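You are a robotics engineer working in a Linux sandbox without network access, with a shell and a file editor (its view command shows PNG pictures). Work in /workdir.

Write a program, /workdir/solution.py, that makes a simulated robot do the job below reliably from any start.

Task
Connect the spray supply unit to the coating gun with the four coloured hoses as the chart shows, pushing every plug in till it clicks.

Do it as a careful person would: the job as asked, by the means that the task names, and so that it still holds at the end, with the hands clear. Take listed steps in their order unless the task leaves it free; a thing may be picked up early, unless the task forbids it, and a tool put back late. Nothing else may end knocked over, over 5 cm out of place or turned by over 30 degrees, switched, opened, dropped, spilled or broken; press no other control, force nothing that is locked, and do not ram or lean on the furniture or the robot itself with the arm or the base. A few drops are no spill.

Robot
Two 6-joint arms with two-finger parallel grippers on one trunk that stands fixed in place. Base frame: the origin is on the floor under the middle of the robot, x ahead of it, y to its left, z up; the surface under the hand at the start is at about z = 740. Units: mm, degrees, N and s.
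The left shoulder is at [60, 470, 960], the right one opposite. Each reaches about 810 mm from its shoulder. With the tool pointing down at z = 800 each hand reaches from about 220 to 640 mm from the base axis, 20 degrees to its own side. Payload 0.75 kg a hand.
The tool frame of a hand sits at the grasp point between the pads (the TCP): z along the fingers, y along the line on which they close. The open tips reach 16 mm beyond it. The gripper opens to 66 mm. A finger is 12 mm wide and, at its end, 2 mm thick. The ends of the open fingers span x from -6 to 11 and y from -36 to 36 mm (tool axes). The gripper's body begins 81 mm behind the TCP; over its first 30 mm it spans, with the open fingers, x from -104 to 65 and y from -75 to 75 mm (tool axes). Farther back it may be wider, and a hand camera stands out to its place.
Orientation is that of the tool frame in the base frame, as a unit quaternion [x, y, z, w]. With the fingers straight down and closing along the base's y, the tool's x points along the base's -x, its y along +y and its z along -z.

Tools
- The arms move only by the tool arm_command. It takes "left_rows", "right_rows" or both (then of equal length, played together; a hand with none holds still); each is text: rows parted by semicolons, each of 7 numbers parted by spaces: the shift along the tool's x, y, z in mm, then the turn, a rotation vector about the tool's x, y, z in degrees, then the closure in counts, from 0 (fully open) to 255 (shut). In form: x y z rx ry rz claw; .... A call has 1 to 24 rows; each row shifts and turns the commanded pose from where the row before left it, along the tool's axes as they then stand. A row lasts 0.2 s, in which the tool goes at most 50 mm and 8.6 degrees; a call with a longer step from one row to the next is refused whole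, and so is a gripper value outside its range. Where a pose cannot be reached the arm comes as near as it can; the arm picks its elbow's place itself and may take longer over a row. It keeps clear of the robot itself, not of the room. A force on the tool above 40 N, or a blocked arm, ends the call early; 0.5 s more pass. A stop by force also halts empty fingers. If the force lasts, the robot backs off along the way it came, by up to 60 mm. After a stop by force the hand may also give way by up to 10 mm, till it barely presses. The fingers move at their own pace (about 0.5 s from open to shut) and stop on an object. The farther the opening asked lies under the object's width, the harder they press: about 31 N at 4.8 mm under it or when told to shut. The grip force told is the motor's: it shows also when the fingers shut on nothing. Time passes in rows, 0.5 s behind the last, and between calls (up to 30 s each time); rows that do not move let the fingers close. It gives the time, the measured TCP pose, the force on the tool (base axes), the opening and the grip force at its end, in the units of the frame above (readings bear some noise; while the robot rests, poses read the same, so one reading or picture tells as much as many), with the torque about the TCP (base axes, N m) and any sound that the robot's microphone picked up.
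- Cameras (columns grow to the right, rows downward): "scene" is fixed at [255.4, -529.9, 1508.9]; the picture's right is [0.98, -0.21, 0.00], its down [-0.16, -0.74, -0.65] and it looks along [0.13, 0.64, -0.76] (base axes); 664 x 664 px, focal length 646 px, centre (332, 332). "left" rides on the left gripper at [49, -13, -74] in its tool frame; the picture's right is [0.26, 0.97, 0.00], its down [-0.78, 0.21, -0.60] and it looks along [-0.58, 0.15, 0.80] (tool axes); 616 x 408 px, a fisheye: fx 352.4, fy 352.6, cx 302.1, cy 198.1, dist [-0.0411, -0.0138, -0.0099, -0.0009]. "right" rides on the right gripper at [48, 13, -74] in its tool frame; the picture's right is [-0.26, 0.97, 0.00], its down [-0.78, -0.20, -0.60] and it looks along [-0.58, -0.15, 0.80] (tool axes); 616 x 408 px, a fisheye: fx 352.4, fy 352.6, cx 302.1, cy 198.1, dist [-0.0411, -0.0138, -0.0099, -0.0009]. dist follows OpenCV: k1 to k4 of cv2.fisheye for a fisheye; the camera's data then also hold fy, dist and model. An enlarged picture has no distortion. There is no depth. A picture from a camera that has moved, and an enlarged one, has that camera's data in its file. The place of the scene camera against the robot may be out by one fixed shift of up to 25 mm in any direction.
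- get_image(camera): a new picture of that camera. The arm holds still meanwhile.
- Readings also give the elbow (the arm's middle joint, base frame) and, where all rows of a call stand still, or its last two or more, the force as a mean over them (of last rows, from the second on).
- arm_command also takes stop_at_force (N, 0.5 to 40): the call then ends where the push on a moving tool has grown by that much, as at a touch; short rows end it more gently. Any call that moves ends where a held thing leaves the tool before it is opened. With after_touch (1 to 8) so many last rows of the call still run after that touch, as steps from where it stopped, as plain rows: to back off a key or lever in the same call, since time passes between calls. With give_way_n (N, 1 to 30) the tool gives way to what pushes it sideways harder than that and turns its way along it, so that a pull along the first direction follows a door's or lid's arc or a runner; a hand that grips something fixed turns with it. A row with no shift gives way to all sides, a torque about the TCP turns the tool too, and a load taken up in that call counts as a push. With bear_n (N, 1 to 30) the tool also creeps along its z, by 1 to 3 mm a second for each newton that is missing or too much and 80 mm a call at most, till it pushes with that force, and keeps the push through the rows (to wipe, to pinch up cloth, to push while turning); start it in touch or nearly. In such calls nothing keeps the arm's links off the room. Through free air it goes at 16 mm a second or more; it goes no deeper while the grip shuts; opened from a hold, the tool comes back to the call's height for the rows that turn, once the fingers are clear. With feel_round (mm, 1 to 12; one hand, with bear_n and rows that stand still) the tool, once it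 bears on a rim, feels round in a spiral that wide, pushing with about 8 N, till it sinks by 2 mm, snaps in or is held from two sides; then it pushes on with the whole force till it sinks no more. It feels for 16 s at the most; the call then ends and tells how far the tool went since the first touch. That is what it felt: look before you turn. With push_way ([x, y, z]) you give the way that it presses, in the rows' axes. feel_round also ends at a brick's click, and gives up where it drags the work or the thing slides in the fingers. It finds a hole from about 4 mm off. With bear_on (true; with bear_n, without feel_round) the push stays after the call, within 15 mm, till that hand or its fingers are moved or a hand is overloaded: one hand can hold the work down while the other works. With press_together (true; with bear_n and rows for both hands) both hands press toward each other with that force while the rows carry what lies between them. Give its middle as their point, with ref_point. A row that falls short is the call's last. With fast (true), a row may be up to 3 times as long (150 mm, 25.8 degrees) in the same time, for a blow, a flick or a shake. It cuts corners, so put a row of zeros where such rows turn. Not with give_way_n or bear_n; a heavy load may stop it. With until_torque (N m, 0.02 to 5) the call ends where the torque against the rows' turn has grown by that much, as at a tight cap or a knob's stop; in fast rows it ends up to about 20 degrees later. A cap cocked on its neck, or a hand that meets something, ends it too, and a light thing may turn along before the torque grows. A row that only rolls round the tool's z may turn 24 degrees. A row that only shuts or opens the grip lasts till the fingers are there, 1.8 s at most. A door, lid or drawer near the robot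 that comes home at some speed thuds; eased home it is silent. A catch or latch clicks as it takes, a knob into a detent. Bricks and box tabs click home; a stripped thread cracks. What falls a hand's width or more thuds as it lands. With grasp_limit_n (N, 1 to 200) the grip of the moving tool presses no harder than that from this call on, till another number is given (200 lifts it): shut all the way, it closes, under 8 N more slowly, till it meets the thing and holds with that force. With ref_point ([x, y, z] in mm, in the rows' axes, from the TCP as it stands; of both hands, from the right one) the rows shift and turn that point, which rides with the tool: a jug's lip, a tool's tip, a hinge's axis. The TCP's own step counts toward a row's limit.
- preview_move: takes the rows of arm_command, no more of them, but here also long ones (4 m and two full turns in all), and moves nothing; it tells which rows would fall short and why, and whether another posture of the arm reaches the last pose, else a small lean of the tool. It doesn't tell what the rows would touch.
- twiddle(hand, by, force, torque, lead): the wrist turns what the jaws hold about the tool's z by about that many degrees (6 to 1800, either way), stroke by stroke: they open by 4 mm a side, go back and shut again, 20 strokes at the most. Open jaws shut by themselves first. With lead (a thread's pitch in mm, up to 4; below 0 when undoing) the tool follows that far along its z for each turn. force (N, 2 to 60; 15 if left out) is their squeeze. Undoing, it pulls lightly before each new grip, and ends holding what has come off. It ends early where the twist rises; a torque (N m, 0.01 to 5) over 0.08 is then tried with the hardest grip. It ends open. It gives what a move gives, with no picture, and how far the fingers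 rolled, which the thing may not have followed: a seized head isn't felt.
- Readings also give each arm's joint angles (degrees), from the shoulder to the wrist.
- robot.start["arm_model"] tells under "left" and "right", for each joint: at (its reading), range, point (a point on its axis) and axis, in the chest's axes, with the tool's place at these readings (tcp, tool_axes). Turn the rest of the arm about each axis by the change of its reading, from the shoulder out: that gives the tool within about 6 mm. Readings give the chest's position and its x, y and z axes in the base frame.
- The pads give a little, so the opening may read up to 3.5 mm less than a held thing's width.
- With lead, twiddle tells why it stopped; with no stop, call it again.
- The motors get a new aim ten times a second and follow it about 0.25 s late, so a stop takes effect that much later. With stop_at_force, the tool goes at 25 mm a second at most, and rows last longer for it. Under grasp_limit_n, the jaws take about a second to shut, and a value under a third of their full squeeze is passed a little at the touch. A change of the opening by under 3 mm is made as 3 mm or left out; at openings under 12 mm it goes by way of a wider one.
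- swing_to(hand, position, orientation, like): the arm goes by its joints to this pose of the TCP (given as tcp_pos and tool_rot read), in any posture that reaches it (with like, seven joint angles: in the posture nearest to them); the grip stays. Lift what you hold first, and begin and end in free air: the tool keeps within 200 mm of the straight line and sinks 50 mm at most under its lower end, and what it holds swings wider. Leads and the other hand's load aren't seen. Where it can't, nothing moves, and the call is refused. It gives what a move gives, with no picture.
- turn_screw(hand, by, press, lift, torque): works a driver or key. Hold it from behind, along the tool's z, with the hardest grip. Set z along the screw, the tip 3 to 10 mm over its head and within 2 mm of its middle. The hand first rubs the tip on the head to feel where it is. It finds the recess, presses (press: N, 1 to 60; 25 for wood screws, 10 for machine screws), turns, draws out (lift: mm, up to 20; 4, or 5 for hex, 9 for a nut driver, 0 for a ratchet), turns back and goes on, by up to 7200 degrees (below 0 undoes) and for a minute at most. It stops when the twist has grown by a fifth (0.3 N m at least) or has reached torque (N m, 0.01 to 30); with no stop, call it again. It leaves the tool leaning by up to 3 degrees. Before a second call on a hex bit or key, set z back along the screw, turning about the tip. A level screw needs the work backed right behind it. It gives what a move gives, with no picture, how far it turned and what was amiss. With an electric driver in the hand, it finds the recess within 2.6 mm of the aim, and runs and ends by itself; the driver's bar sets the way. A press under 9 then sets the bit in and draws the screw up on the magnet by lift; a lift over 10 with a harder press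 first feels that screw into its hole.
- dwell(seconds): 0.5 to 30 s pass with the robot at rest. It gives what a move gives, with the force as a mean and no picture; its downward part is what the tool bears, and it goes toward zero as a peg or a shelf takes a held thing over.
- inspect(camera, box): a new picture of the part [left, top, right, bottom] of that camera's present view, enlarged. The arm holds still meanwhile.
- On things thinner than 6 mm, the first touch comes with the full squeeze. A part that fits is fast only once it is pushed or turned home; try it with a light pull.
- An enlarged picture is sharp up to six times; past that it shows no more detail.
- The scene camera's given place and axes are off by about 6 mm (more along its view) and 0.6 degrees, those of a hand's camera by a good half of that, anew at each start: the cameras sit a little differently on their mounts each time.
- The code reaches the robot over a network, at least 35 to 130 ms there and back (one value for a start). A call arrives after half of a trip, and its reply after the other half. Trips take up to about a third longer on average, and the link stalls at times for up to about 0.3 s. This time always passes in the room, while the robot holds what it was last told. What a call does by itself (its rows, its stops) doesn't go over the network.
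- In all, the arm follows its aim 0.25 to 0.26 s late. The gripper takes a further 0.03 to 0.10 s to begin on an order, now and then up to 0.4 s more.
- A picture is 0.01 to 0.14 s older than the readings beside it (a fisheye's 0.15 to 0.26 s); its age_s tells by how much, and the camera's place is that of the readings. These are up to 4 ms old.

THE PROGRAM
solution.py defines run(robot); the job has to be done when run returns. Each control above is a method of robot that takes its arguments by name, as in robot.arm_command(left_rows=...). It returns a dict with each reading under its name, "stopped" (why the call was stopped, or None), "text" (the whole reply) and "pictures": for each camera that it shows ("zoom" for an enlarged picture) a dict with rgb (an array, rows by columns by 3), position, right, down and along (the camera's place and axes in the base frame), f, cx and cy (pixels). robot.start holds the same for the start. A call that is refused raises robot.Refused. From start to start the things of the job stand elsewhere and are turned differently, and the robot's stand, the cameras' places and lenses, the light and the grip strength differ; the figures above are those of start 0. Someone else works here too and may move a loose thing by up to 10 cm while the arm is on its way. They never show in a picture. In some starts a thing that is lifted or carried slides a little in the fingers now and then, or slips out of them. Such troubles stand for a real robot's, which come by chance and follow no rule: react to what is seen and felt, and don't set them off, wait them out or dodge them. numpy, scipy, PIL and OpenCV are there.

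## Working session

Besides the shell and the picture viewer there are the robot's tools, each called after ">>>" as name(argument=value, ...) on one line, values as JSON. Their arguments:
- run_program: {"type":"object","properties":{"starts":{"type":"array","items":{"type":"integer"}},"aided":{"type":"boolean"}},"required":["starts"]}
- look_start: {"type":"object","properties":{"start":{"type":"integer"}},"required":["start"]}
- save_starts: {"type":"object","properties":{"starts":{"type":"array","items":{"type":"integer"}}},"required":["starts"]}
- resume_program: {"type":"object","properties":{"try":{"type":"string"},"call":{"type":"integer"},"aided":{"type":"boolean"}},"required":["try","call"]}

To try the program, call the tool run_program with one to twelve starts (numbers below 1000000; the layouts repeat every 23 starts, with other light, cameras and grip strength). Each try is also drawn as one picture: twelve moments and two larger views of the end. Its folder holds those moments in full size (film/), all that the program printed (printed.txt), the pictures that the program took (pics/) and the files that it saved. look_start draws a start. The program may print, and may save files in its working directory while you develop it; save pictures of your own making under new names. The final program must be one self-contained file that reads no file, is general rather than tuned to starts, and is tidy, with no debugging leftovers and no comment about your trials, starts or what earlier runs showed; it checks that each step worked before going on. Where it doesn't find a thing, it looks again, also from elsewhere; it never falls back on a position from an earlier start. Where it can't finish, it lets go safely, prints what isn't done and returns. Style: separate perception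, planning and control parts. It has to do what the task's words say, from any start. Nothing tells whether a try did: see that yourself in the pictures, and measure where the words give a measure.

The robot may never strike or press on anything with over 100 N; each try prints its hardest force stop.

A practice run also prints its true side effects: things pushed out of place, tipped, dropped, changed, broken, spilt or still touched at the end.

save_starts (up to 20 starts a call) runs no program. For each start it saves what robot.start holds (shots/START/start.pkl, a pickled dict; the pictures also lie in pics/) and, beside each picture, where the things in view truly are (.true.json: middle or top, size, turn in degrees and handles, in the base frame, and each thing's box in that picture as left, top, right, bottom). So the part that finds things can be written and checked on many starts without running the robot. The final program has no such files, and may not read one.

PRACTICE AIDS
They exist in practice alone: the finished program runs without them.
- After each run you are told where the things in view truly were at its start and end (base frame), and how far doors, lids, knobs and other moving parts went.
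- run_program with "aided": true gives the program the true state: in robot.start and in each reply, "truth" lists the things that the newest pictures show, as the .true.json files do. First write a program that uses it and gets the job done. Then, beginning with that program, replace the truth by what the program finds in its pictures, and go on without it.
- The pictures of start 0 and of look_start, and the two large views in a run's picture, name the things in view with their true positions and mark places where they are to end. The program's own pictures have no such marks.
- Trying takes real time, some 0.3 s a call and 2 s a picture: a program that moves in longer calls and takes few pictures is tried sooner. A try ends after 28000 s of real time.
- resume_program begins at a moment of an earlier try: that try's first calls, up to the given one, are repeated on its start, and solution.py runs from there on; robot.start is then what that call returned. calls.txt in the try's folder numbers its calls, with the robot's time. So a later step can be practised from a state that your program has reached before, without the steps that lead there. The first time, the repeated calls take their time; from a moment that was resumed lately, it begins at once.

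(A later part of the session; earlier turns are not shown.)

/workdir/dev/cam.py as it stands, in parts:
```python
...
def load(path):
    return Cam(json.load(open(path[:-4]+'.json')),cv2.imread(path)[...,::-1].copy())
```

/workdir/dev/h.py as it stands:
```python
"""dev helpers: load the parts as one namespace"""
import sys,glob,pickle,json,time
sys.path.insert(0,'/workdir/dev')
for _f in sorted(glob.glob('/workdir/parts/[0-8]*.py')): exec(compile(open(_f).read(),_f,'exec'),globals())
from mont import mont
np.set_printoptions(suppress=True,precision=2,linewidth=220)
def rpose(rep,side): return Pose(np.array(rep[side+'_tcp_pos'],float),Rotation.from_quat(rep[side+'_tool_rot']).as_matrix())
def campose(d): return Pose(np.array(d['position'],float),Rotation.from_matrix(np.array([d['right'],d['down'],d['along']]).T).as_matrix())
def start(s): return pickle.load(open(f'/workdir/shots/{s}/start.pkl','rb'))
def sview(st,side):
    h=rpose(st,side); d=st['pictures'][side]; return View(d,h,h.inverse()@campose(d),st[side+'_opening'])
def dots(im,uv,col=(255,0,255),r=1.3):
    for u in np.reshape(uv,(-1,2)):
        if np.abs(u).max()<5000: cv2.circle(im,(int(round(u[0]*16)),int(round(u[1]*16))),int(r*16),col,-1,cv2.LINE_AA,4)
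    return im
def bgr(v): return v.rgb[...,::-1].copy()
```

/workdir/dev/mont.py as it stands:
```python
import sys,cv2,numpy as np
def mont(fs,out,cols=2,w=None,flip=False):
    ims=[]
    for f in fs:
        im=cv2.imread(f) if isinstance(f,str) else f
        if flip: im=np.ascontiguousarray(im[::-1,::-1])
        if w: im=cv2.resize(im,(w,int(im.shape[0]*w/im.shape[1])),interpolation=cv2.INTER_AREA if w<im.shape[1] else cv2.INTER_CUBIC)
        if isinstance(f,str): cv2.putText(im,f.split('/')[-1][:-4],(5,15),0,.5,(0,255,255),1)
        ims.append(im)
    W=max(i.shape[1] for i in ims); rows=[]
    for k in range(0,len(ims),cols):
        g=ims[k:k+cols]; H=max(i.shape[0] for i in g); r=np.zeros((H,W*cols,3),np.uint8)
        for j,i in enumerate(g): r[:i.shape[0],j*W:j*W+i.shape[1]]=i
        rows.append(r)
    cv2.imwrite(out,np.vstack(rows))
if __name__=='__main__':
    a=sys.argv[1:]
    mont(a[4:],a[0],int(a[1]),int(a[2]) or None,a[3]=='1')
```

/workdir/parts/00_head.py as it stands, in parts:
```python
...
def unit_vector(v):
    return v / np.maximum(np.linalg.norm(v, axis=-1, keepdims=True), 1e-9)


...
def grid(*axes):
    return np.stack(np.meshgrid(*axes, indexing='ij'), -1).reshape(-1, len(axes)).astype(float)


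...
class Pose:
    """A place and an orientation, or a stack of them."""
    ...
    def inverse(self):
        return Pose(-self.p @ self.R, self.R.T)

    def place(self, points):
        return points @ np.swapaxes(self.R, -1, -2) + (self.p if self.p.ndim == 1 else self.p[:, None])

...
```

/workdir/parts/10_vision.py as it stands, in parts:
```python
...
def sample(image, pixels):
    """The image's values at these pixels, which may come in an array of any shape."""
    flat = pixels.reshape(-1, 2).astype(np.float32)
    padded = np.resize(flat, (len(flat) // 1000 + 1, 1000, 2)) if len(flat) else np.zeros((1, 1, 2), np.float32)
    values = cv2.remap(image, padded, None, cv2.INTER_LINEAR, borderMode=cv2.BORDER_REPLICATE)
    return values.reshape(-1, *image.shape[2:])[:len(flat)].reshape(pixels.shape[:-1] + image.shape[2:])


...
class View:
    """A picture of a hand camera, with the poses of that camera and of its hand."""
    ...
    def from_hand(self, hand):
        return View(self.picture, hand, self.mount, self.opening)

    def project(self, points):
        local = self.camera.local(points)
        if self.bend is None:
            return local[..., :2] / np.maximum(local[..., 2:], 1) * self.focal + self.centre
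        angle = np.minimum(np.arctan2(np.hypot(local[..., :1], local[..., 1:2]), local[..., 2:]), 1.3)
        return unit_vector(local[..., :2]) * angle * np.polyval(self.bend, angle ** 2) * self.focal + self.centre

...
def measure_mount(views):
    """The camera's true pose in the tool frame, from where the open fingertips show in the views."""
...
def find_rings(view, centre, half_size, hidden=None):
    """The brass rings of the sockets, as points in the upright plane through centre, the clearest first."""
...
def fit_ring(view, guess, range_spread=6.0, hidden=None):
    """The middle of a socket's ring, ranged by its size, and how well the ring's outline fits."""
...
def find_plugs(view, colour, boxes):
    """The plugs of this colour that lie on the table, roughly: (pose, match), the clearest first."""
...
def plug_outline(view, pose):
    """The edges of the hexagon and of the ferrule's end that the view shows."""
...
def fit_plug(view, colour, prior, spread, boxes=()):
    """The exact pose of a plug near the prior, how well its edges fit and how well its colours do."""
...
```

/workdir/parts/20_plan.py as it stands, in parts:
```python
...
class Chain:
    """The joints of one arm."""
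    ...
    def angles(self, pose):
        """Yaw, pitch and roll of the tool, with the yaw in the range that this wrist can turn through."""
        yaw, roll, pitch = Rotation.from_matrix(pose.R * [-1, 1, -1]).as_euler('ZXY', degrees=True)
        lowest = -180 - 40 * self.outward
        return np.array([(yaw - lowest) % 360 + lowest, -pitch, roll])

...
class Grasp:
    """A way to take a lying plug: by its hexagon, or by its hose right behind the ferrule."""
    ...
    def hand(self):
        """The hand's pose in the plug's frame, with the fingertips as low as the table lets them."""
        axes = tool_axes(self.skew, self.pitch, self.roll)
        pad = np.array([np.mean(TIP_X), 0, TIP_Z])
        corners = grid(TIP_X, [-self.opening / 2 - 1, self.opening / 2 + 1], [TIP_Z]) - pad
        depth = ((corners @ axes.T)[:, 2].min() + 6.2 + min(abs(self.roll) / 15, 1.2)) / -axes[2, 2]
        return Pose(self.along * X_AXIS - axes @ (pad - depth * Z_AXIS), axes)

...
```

View /workdir/tmp/m.png

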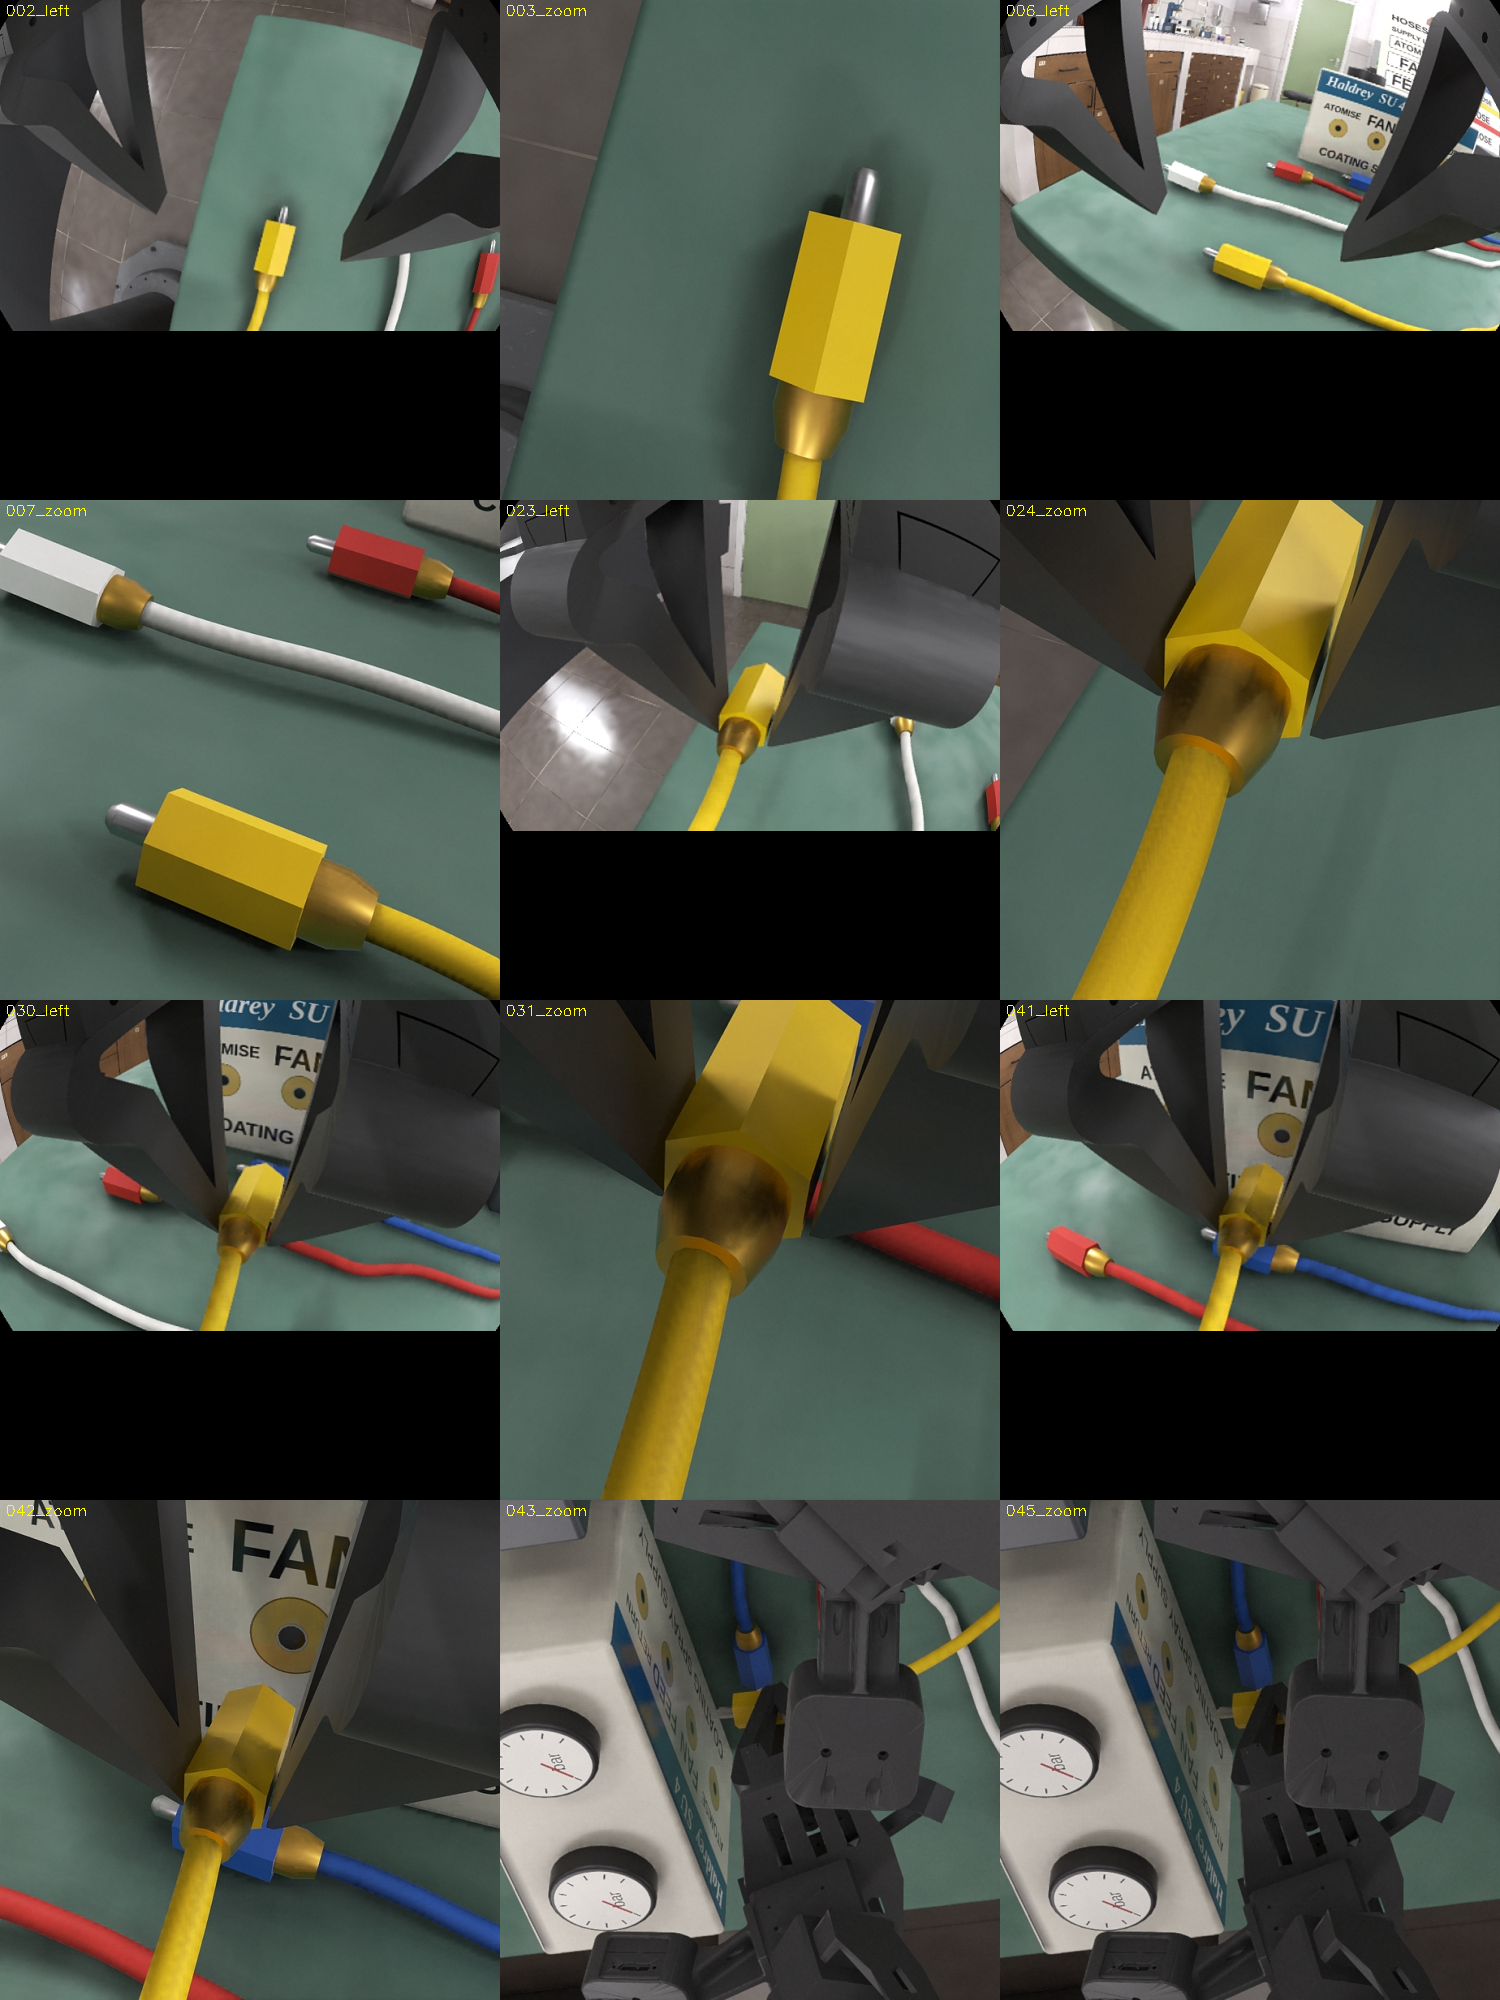

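```bash
cd /workdir; cat > dev/t4.py <<'EOF'
from h import *
L=pickle.load(open('runs/007_start0/log.pkl','rb'))
st=start(0); v0=sview(st,'left')
pics=[e for e in L if e[0]=='pic' and e[1]=='left']
def mk(e,m=None):
    h=rpose(e[3],'left'); return View(e[2],h,m if m is not None else h.inverse()@campose(e[2]),e[3]['left_opening'])
m=measure_mount([v0]+[mk(e) for e in pics[:3] if 'dist' in e[2]])
print(m.p,v0.mount.p)
out=[]
for k,e in enumerate(pics):
    v=mk(e,m); print(k,v.rgb.shape,v.focal,v.hand.p,v.opening,Chain(st,'left').angles(v.hand))
    tr=e[4]
    if isinstance(tr,dict): tr=tr.get('things',tr)
    o=[o for o in tr if o['name']=='yellow hose plug']; o=min(o,key=lambda o:abs(o['centre'][1]-300)) if o else None
    if o: print('   true',o['centre'],o['yaw'],o['tilt'])
    t=time.time()
    if v.opening>25:
        f=find_plugs(v,'yellow',[])
        if not f: continue
        prior=min(f,key=lambda f:np.linalg.norm(f[0].p-v.hand.p))[0]; sp=[3,3,6,6,5]
    else:
        g=Grasp(0,22,0,-3,28).hand; prior=v.hand@g.inverse(); sp=[4,.7,3,3,8]
    t=time.time(); p,su,ma=fit_plug(v,'yellow',prior,sp); 
    loc=v.hand.inverse()@p
    print('   fit',p.p,p.heading,'axis',p.R[:,0],'in hand',loc.p,loc.R[:,0],'sup %.2f match %.2f t %.2f'%(su,ma,time.time()-t))
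    im=dots(bgr(v),v.project(p.place(plug_outline(v,p)[:,:3])))
    dots(im,v.project(p.place(np.array([[23,0,0.]]))),(0,0,255),3)
    if v.opening<25 and v.hand.p[0]>380:
        rg=find_rings(v,np.array([506.5,268,790.5]),(40,40)); print('   rings',rg)
        for r in rg:
            q,s=fit_ring(v,r); print('    ring',q,s); dots(im,v.project(arc(q,11,Y_AXIS,Z_AXIS,np.arange(0,360,10))[:,:3]),(255,0,0))
    out.append(im)
mont(out,'tmp/m.png',4,480,True)
EOF
python3 dev/t4.py
```

```text
[ 43.41 -12.43 -72.11] [ 48.64 -11.61 -74.  ]
0 (408, 616, 3) [352.4 352.6] [288.6 364.1 809. ] 66.1 [ 83.47 -23.19  -2.09]
   true [302.0, 345.0, 747.0] -1.0 90
   fit [298.43 346.57 748.97] 82.5154146256588 axis [0.13 0.99 0.06] in hand [-8.8  -9.56 61.96] [-0.9  -0.02 -0.44] sup 0.92 match 0.96 t 0.24
1 (616, 616, 3) [1079.7 1079.7] [288.6 364.1 809. ] 66.1 [ 83.47 -23.19  -2.09]
   true [302.0, 345.0, 747.0] -1.0 90
   fit [297.33 340.29 748.43] -97.47865863466751 axis [-0.13 -0.99 -0.06] in hand [-3.16 -9.17 64.95] [0.89 0.02 0.45] sup 0.44 match 0.93 t 0.18
2 (408, 616, 3) [352.4 352.6] [260.1 334.2 807.3] 66.1 [-3.11 31.4  -1.75]
   true [302.0, 345.0, 747.0] -1.0 90
   fit [292.4  334.68 748.1 ] 81.84984966679957 axis [0.14 0.99 0.05] in hand [ 3.29  4.03 67.24] [-0.12  0.99 -0.02] sup 0.82 match 0.96 t 0.26
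3 (616, 616, 3) [1079.7 1079.7] [260.1 334.2 807.3] 66.1 [-3.11 31.4  -1.75]
   true [302.0, 345.0, 747.0] -1.0 90
   fit [291.15 329.47 748.36] -99.14965644609501 axis [-0.16 -0.99 -0.03] in hand [ 4.06 -1.24 66.66] [ 0.12 -0.99 -0.  ] sup 0.41 match 0.92 t 0.20
4 (408, 616, 3) [352.4 352.6] [300.  319.4 797.7] 33.0 [85.57 17.55 -1.04]
   true [302.0, 345.0, 747.0] -1.0 90
   fit [305.89 337.21 750.81] 81.95287734125353 axis [ 0.14  0.99 -0.02] in hand [-3.2  -3.65 50.26] [-0.95 -0.06  0.32] sup 0.85 match 0.87 t 0.25
5 (408, 616, 3) [352.4 352.6] [299.8 335.6 768.9] 33.0 [84.13 17.37 -1.89]
   true [302.0, 345.0, 747.0] -1.0 90
   fit [302.49 332.43 750.14] -98.12049078172132 axis [-0.14 -0.99  0.03] in hand [ 8.38 -2.38 17.13] [ 0.94  0.04 -0.33] sup 0.56 match 0.86 t 0.25
6 (408, 616, 3) [352.4 352.6] [298.1 334.2 758.1] 33.9 [83.   17.18 -2.31]
   true [302.0, 345.0, 747.0] -1.0 90
   fit [302.34 332.62 748.82] -98.5073315053501 axis [-0.15 -0.99  0.01] in hand [ 3.8  -4.03  8.71] [ 0.95  0.03 -0.3 ] sup 0.63 match 0.89 t 0.20
7 (408, 616, 3) [352.4 352.6] [293.8 334.7 758. ] 30.5 [84.26 16.94 -1.69]
   true [289.0, 346.0, 747.0] 1.0 90
   fit [290.36 339.37 748.54] 83.07464273814679 axis [ 0.12  0.99 -0.01] in hand [-1.39  4.17 10.18] [-0.95 -0.02  0.3 ] sup 0.81 match 0.86 t 0.25
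8 (408, 616, 3) [352.4 352.6] [291.1 333.7 800.2] 16.0 [85.38 16.69 -0.22]
   true [290.0, 344.0, 789.0] 1.0 90
   fit [291.45 337.2  786.86] 84.41597035214954 axis [ 0.1   0.98 -0.16] in hand [ 0.46 -0.02 13.79] [-0.9  -0.02  0.44] sup 0.53 match 0.00 t 0.23
9 (616, 616, 3) [1050.1 1050.1] [291.1 333.7 800.2] 16.0 [85.38 16.69 -0.22]
   true [290.0, 344.0, 789.0] 1.0 90
   fit [291.75 338.39 786.55] 84.71372001854809 axis [ 0.09  0.99 -0.13] in hand [-0.61 -0.21 14.44] [-0.91 -0.01  0.41] sup 0.45 match 0.00 t 0.25
10 (408, 616, 3) [352.4 352.6] [377.6 278.6 820.7] 16.0 [23.63 17.98  1.66]
   true [384.0, 288.0, 809.0] -61.0 90
   fit [379.47 280.06 808.2 ] 23.679824197951483 axis [ 0.9   0.4  -0.17] in hand [ 1.67  0.22 12.61] [-0.88 -0.    0.47] sup 0.55 match 0.00 t 0.27
11 (408, 616, 3) [352.4 352.6] [413.7 263.6 794.6] 16.0 [-5.51 16.38  1.95]
   true [422.0, 270.0, 782.0] -90.0 88
   fit [417.62 263.48 781.03] -5.289866862971161 axis [ 0.99 -0.09 -0.14] in hand [ 0.07 -0.21 14.12] [-0.91 -0.    0.42] sup 0.48 match 0.00 t 0.24
   rings []
12 (616, 616, 3) [1050.1 1050.1] [413.7 263.6 794.6] 16.0 [-5.51 16.38  1.95]
   true [422.0, 270.0, 782.0] -90.0 88
   fit [416.91 263.84 781.67] -7.042886368588279 axis [ 0.98 -0.12 -0.17] in hand [ 0.6   0.1  13.31] [-0.9  -0.03  0.44] sup 0.42 match 0.00 t 0.23
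   rings []
13 (408, 616, 3) [352.4 352.6] [449.5 264.1 793.9] 16.0 [-6.02 16.93  2.41]
   true [458.0, 270.0, 782.0] -90.0 89
   fit [439.63 265.71 777.82] -9.358749568947657 axis [ 0.98 -0.16  0.15] in hand [14.23 -0.11 12.48] [-0.99 -0.05  0.14] sup 0.18 match 0.48 t 0.20
   rings []
14 (408, 616, 3) [352.4 352.6] [464.7 264.3 793.7] 16.0 [-6.13 17.15  2.43]
   true [473.0, 270.0, 781.0] -90.0 89
   fit [466.7  264.64 781.24] -4.275577426687422 axis [ 0.99 -0.07 -0.09] in hand [ 1.81  0.02 12.49] [-0.92  0.03  0.38] sup 0.48 match 0.00 t 0.24
   rings []
15 (616, 616, 3) [596.1 596.1] [464.7 264.3 793.7] 16.0 [-6.13 17.15  2.43]
   true [473.0, 270.0, 782.0] -90.0 89
   fit [468.15 264.43 780.1 ] -6.040238673849557 axis [ 0.99 -0.1  -0.12] in hand [ 0.75 -0.08 14.01] [-0.91 -0.    0.4 ] sup 0.44 match 0.00 t 0.26
   rings []
```

View /workdir/tmp/m.png

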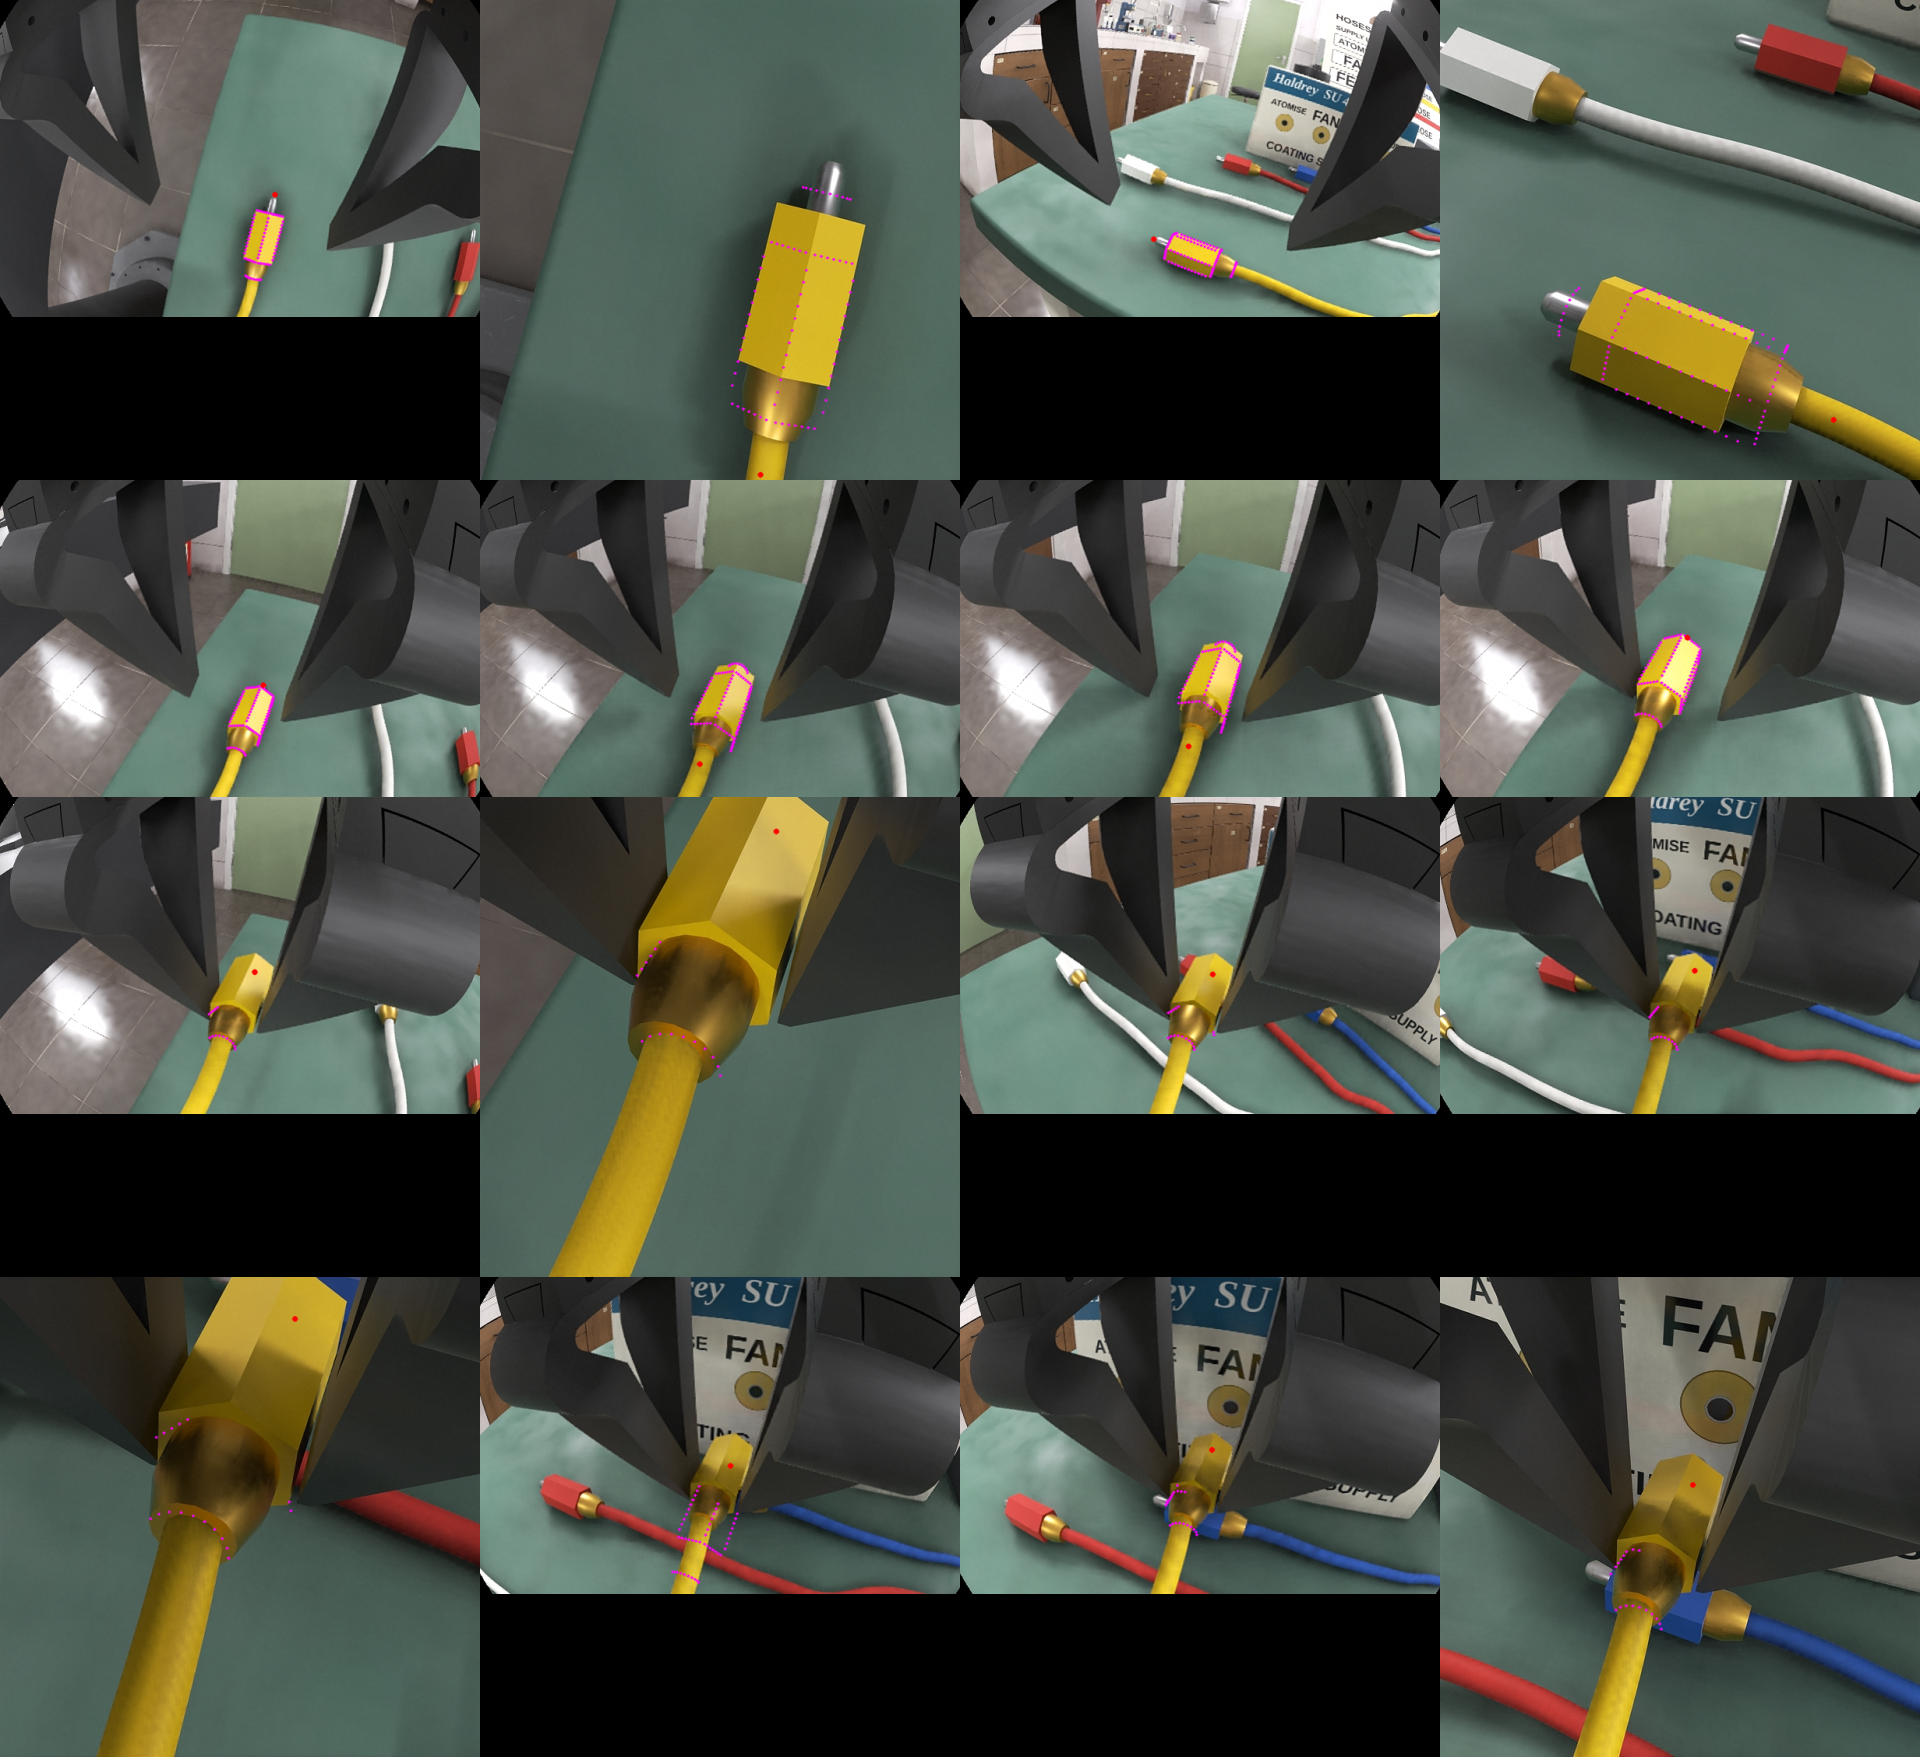

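```bash
cd /workdir; cat > dev/t5.py <<'EOF'
from h import *
L=pickle.load(open('runs/007_start0/log.pkl','rb'))
st=start(0); v0=sview(st,'left')
pics=[e for e in L if e[0]=='pic' and e[1]=='left']
def mk(e,m=None):
    h=rpose(e[3],'left'); return View(e[2],h,m if m is not None else h.inverse()@campose(e[2]),e[3]['left_opening'])
m=measure_mount([v0]+[mk(e) for e in pics[:3] if 'dist' in e[2]])
out=[]
for k in (0,4,8,14):
    v=mk(pics[k],m).from_hand(Pose(np.zeros(3)))
    H,W=v.rgb.shape[:2]; px=grid(np.arange(W),np.arange(H)); 
    im=cv2.resize((255*(bgr(v)/255.)**.6).astype(np.uint8),None,fx=1.6,fy=1.6,interpolation=cv2.INTER_CUBIC)
    for sy in (1,-1):
      for z in range(16,-62,-4):
        h=16-z
        dots(im,v.project(np.array([[9+.36*h,sy*v.opening/2,z],[-1.3-.4*h,sy*v.opening/2,z]]))*1.6+.3,(255,0,255) if sy>0 else (0,255,0),2 if h%20 else 4)
    out.append(im)
mont(out,'tmp/m.png',2,None,True)
EOF
python3 dev/t5.py
```

```text
(no output)
```

View /workdir/tmp/m.png

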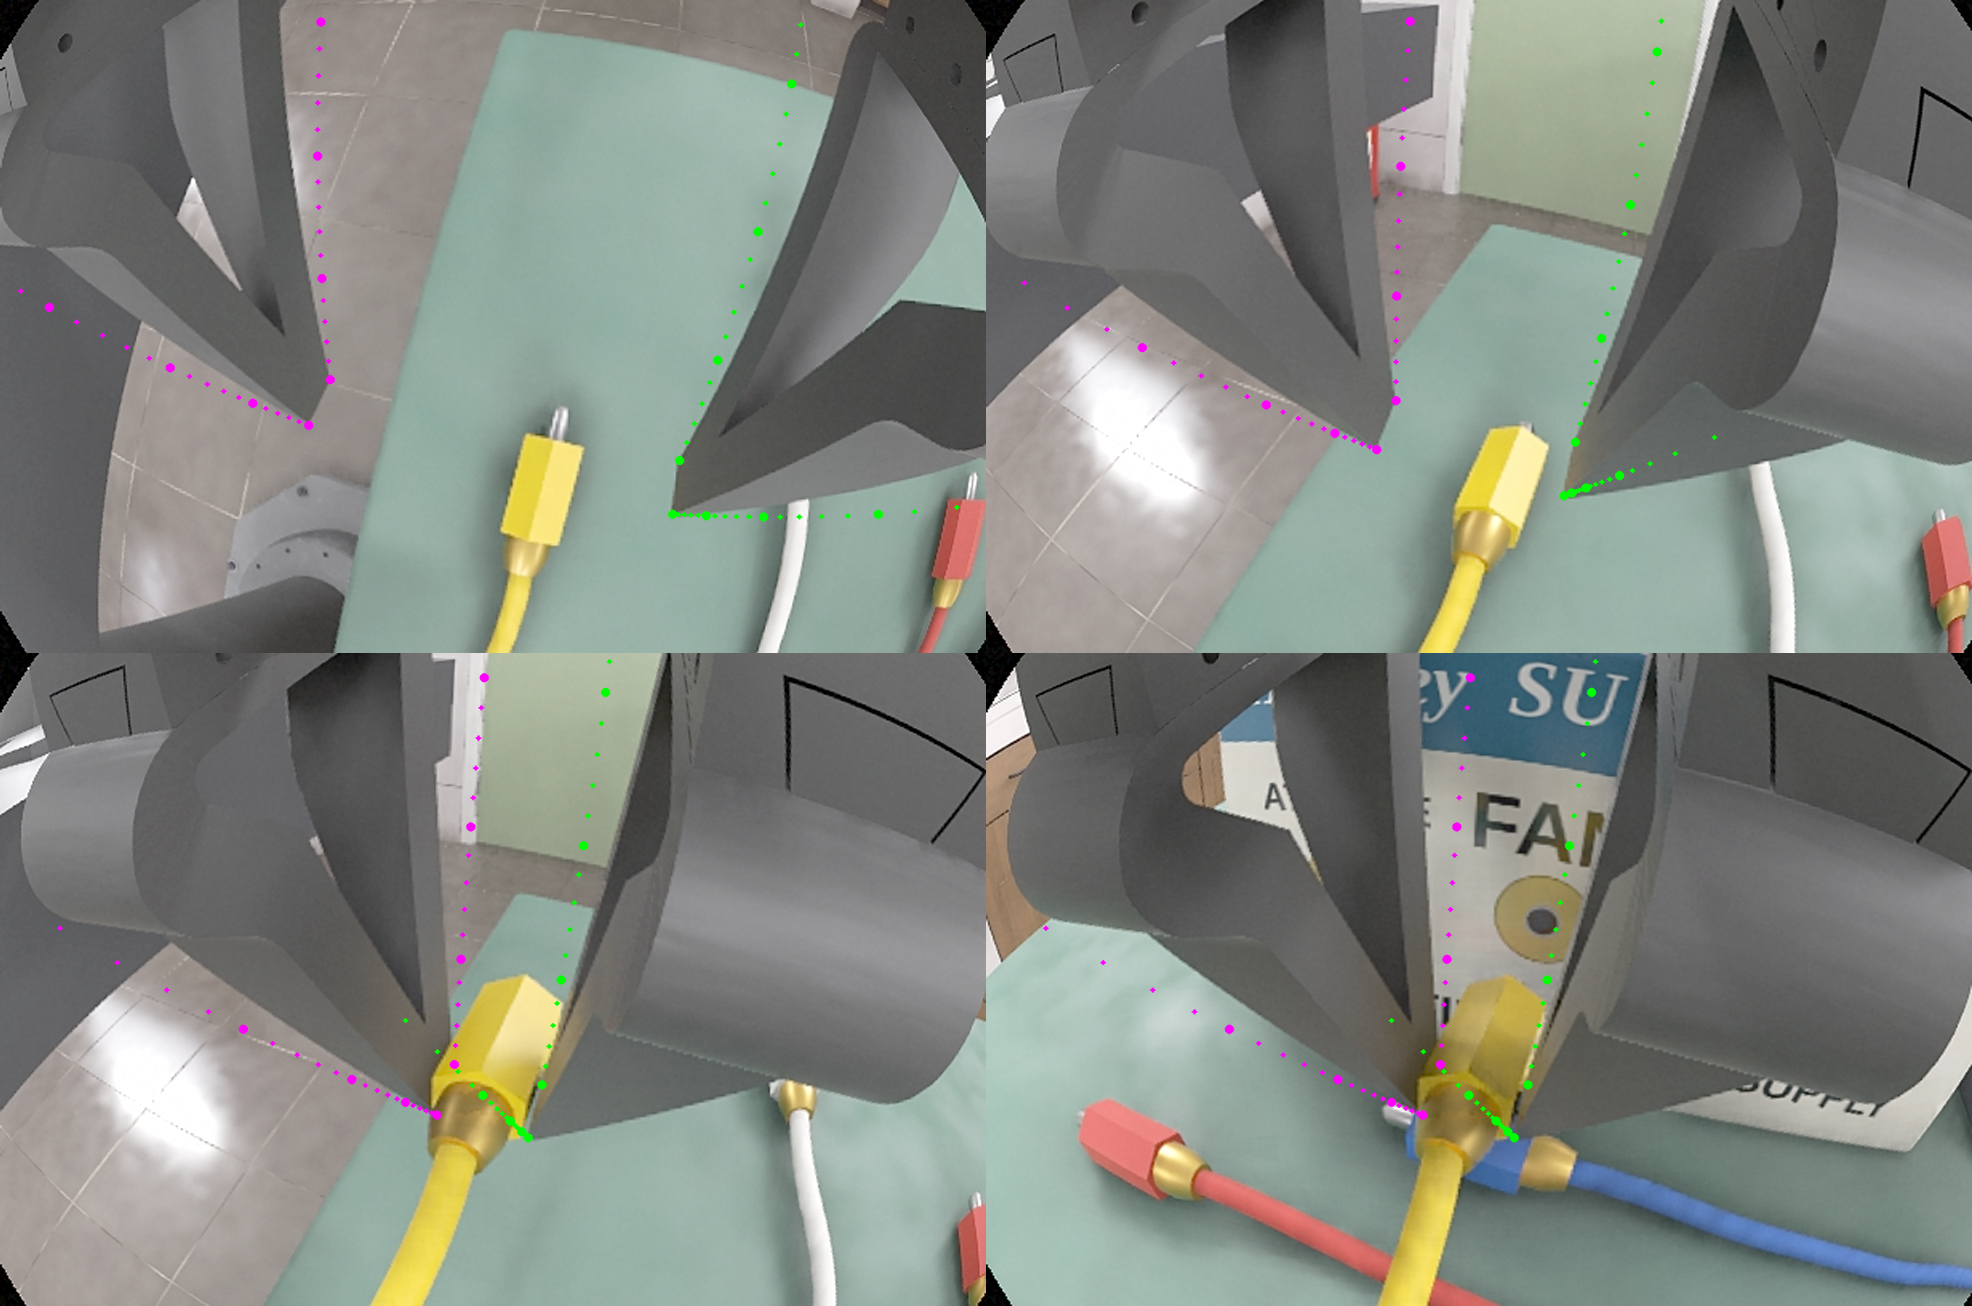

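```bash
cd /workdir; cat > dev/t6.py <<'EOF'
from h import *
L=pickle.load(open('runs/007_start0/log.pkl','rb'))
st=start(0); v0=sview(st,'left')
pics=[e for e in L if e[0]=='pic' and e[1]=='left']
def mk(e,m=None):
    h=rpose(e[3],'left'); return View(e[2],h,m if m is not None else h.inverse()@campose(e[2]),e[3]['left_opening'])
m=measure_mount([v0]+[mk(e) for e in pics[:3] if 'dist' in e[2]])
vs=[mk(pics[k],m).from_hand(Pose(np.zeros(3))) for k in (0,2,4,5,7,8,10,14)]
def sc(f,hs,views=vs):
    s=0
    for v in views:
        P=f(v,hs); P2=f(v,hs+.1); u=v.project(P); t=unit_vector(v.project(P2)-u); n=t[:,::-1]*[-1,1]
        ok=((u>2)&(u<[613,405])).all(1)
        r=np.linalg.norm(sample(v.tone,u+1.5*n)-sample(v.tone,u-1.5*n),axis=1); s+=(r/(r+.1)*ok).sum()
    return s/len(hs)/len(views)
for name,sy in (('far',1),('near',-1)):
  for h in (3,8,14,20,28,36,44,52,58):
    hs=np.linspace(h-2,h+2,5)
    g=grid(np.arange(-24,3,.5),np.arange(-1,8,.25))
    s=[sc(lambda v,hs:np.c_[x-.3*(hs-h),sy*(v.opening/2+y+.08*(hs-h)),16-hs],hs) for x,y in g]
    print(name,'front',h,g[np.argmax(s)],'%.2f'%max(s))
EOF
time python3 dev/t6.py
```

```text
far front 3 [-4.5  1.5] 0.66
far front 8 [-4.5  1. ] 0.68
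far front 14 [-7.    1.75] 0.69
far front 20 [0.5  2.75] 0.70
far front 28 [-12.     3.25] 0.64
far front 36 [-14.5    3.75] 0.64
far front 44 [-16.5    4.25] 0.69
far front 52 [-11.   6.] 0.60
far front 58 [-13.    6.5] 0.64
near front 3 [-3.5   0.25] 0.70
near front 8 [-4.   0.5] 0.75
near front 14 [-6.  1.] 0.74
near front 20 [-10.5    2.25] 0.74
near front 28 [-13.   3.] 0.76
near front 36 [-15.5    3.75] 0.69
near front 44 [-18.5   4.5] 0.73
near front 52 [-22.    5.5] 0.77
near front 58 [-24.   6.] 0.79
real	1m10.676s
user	1m10.456s
sys	0m0.230s
```

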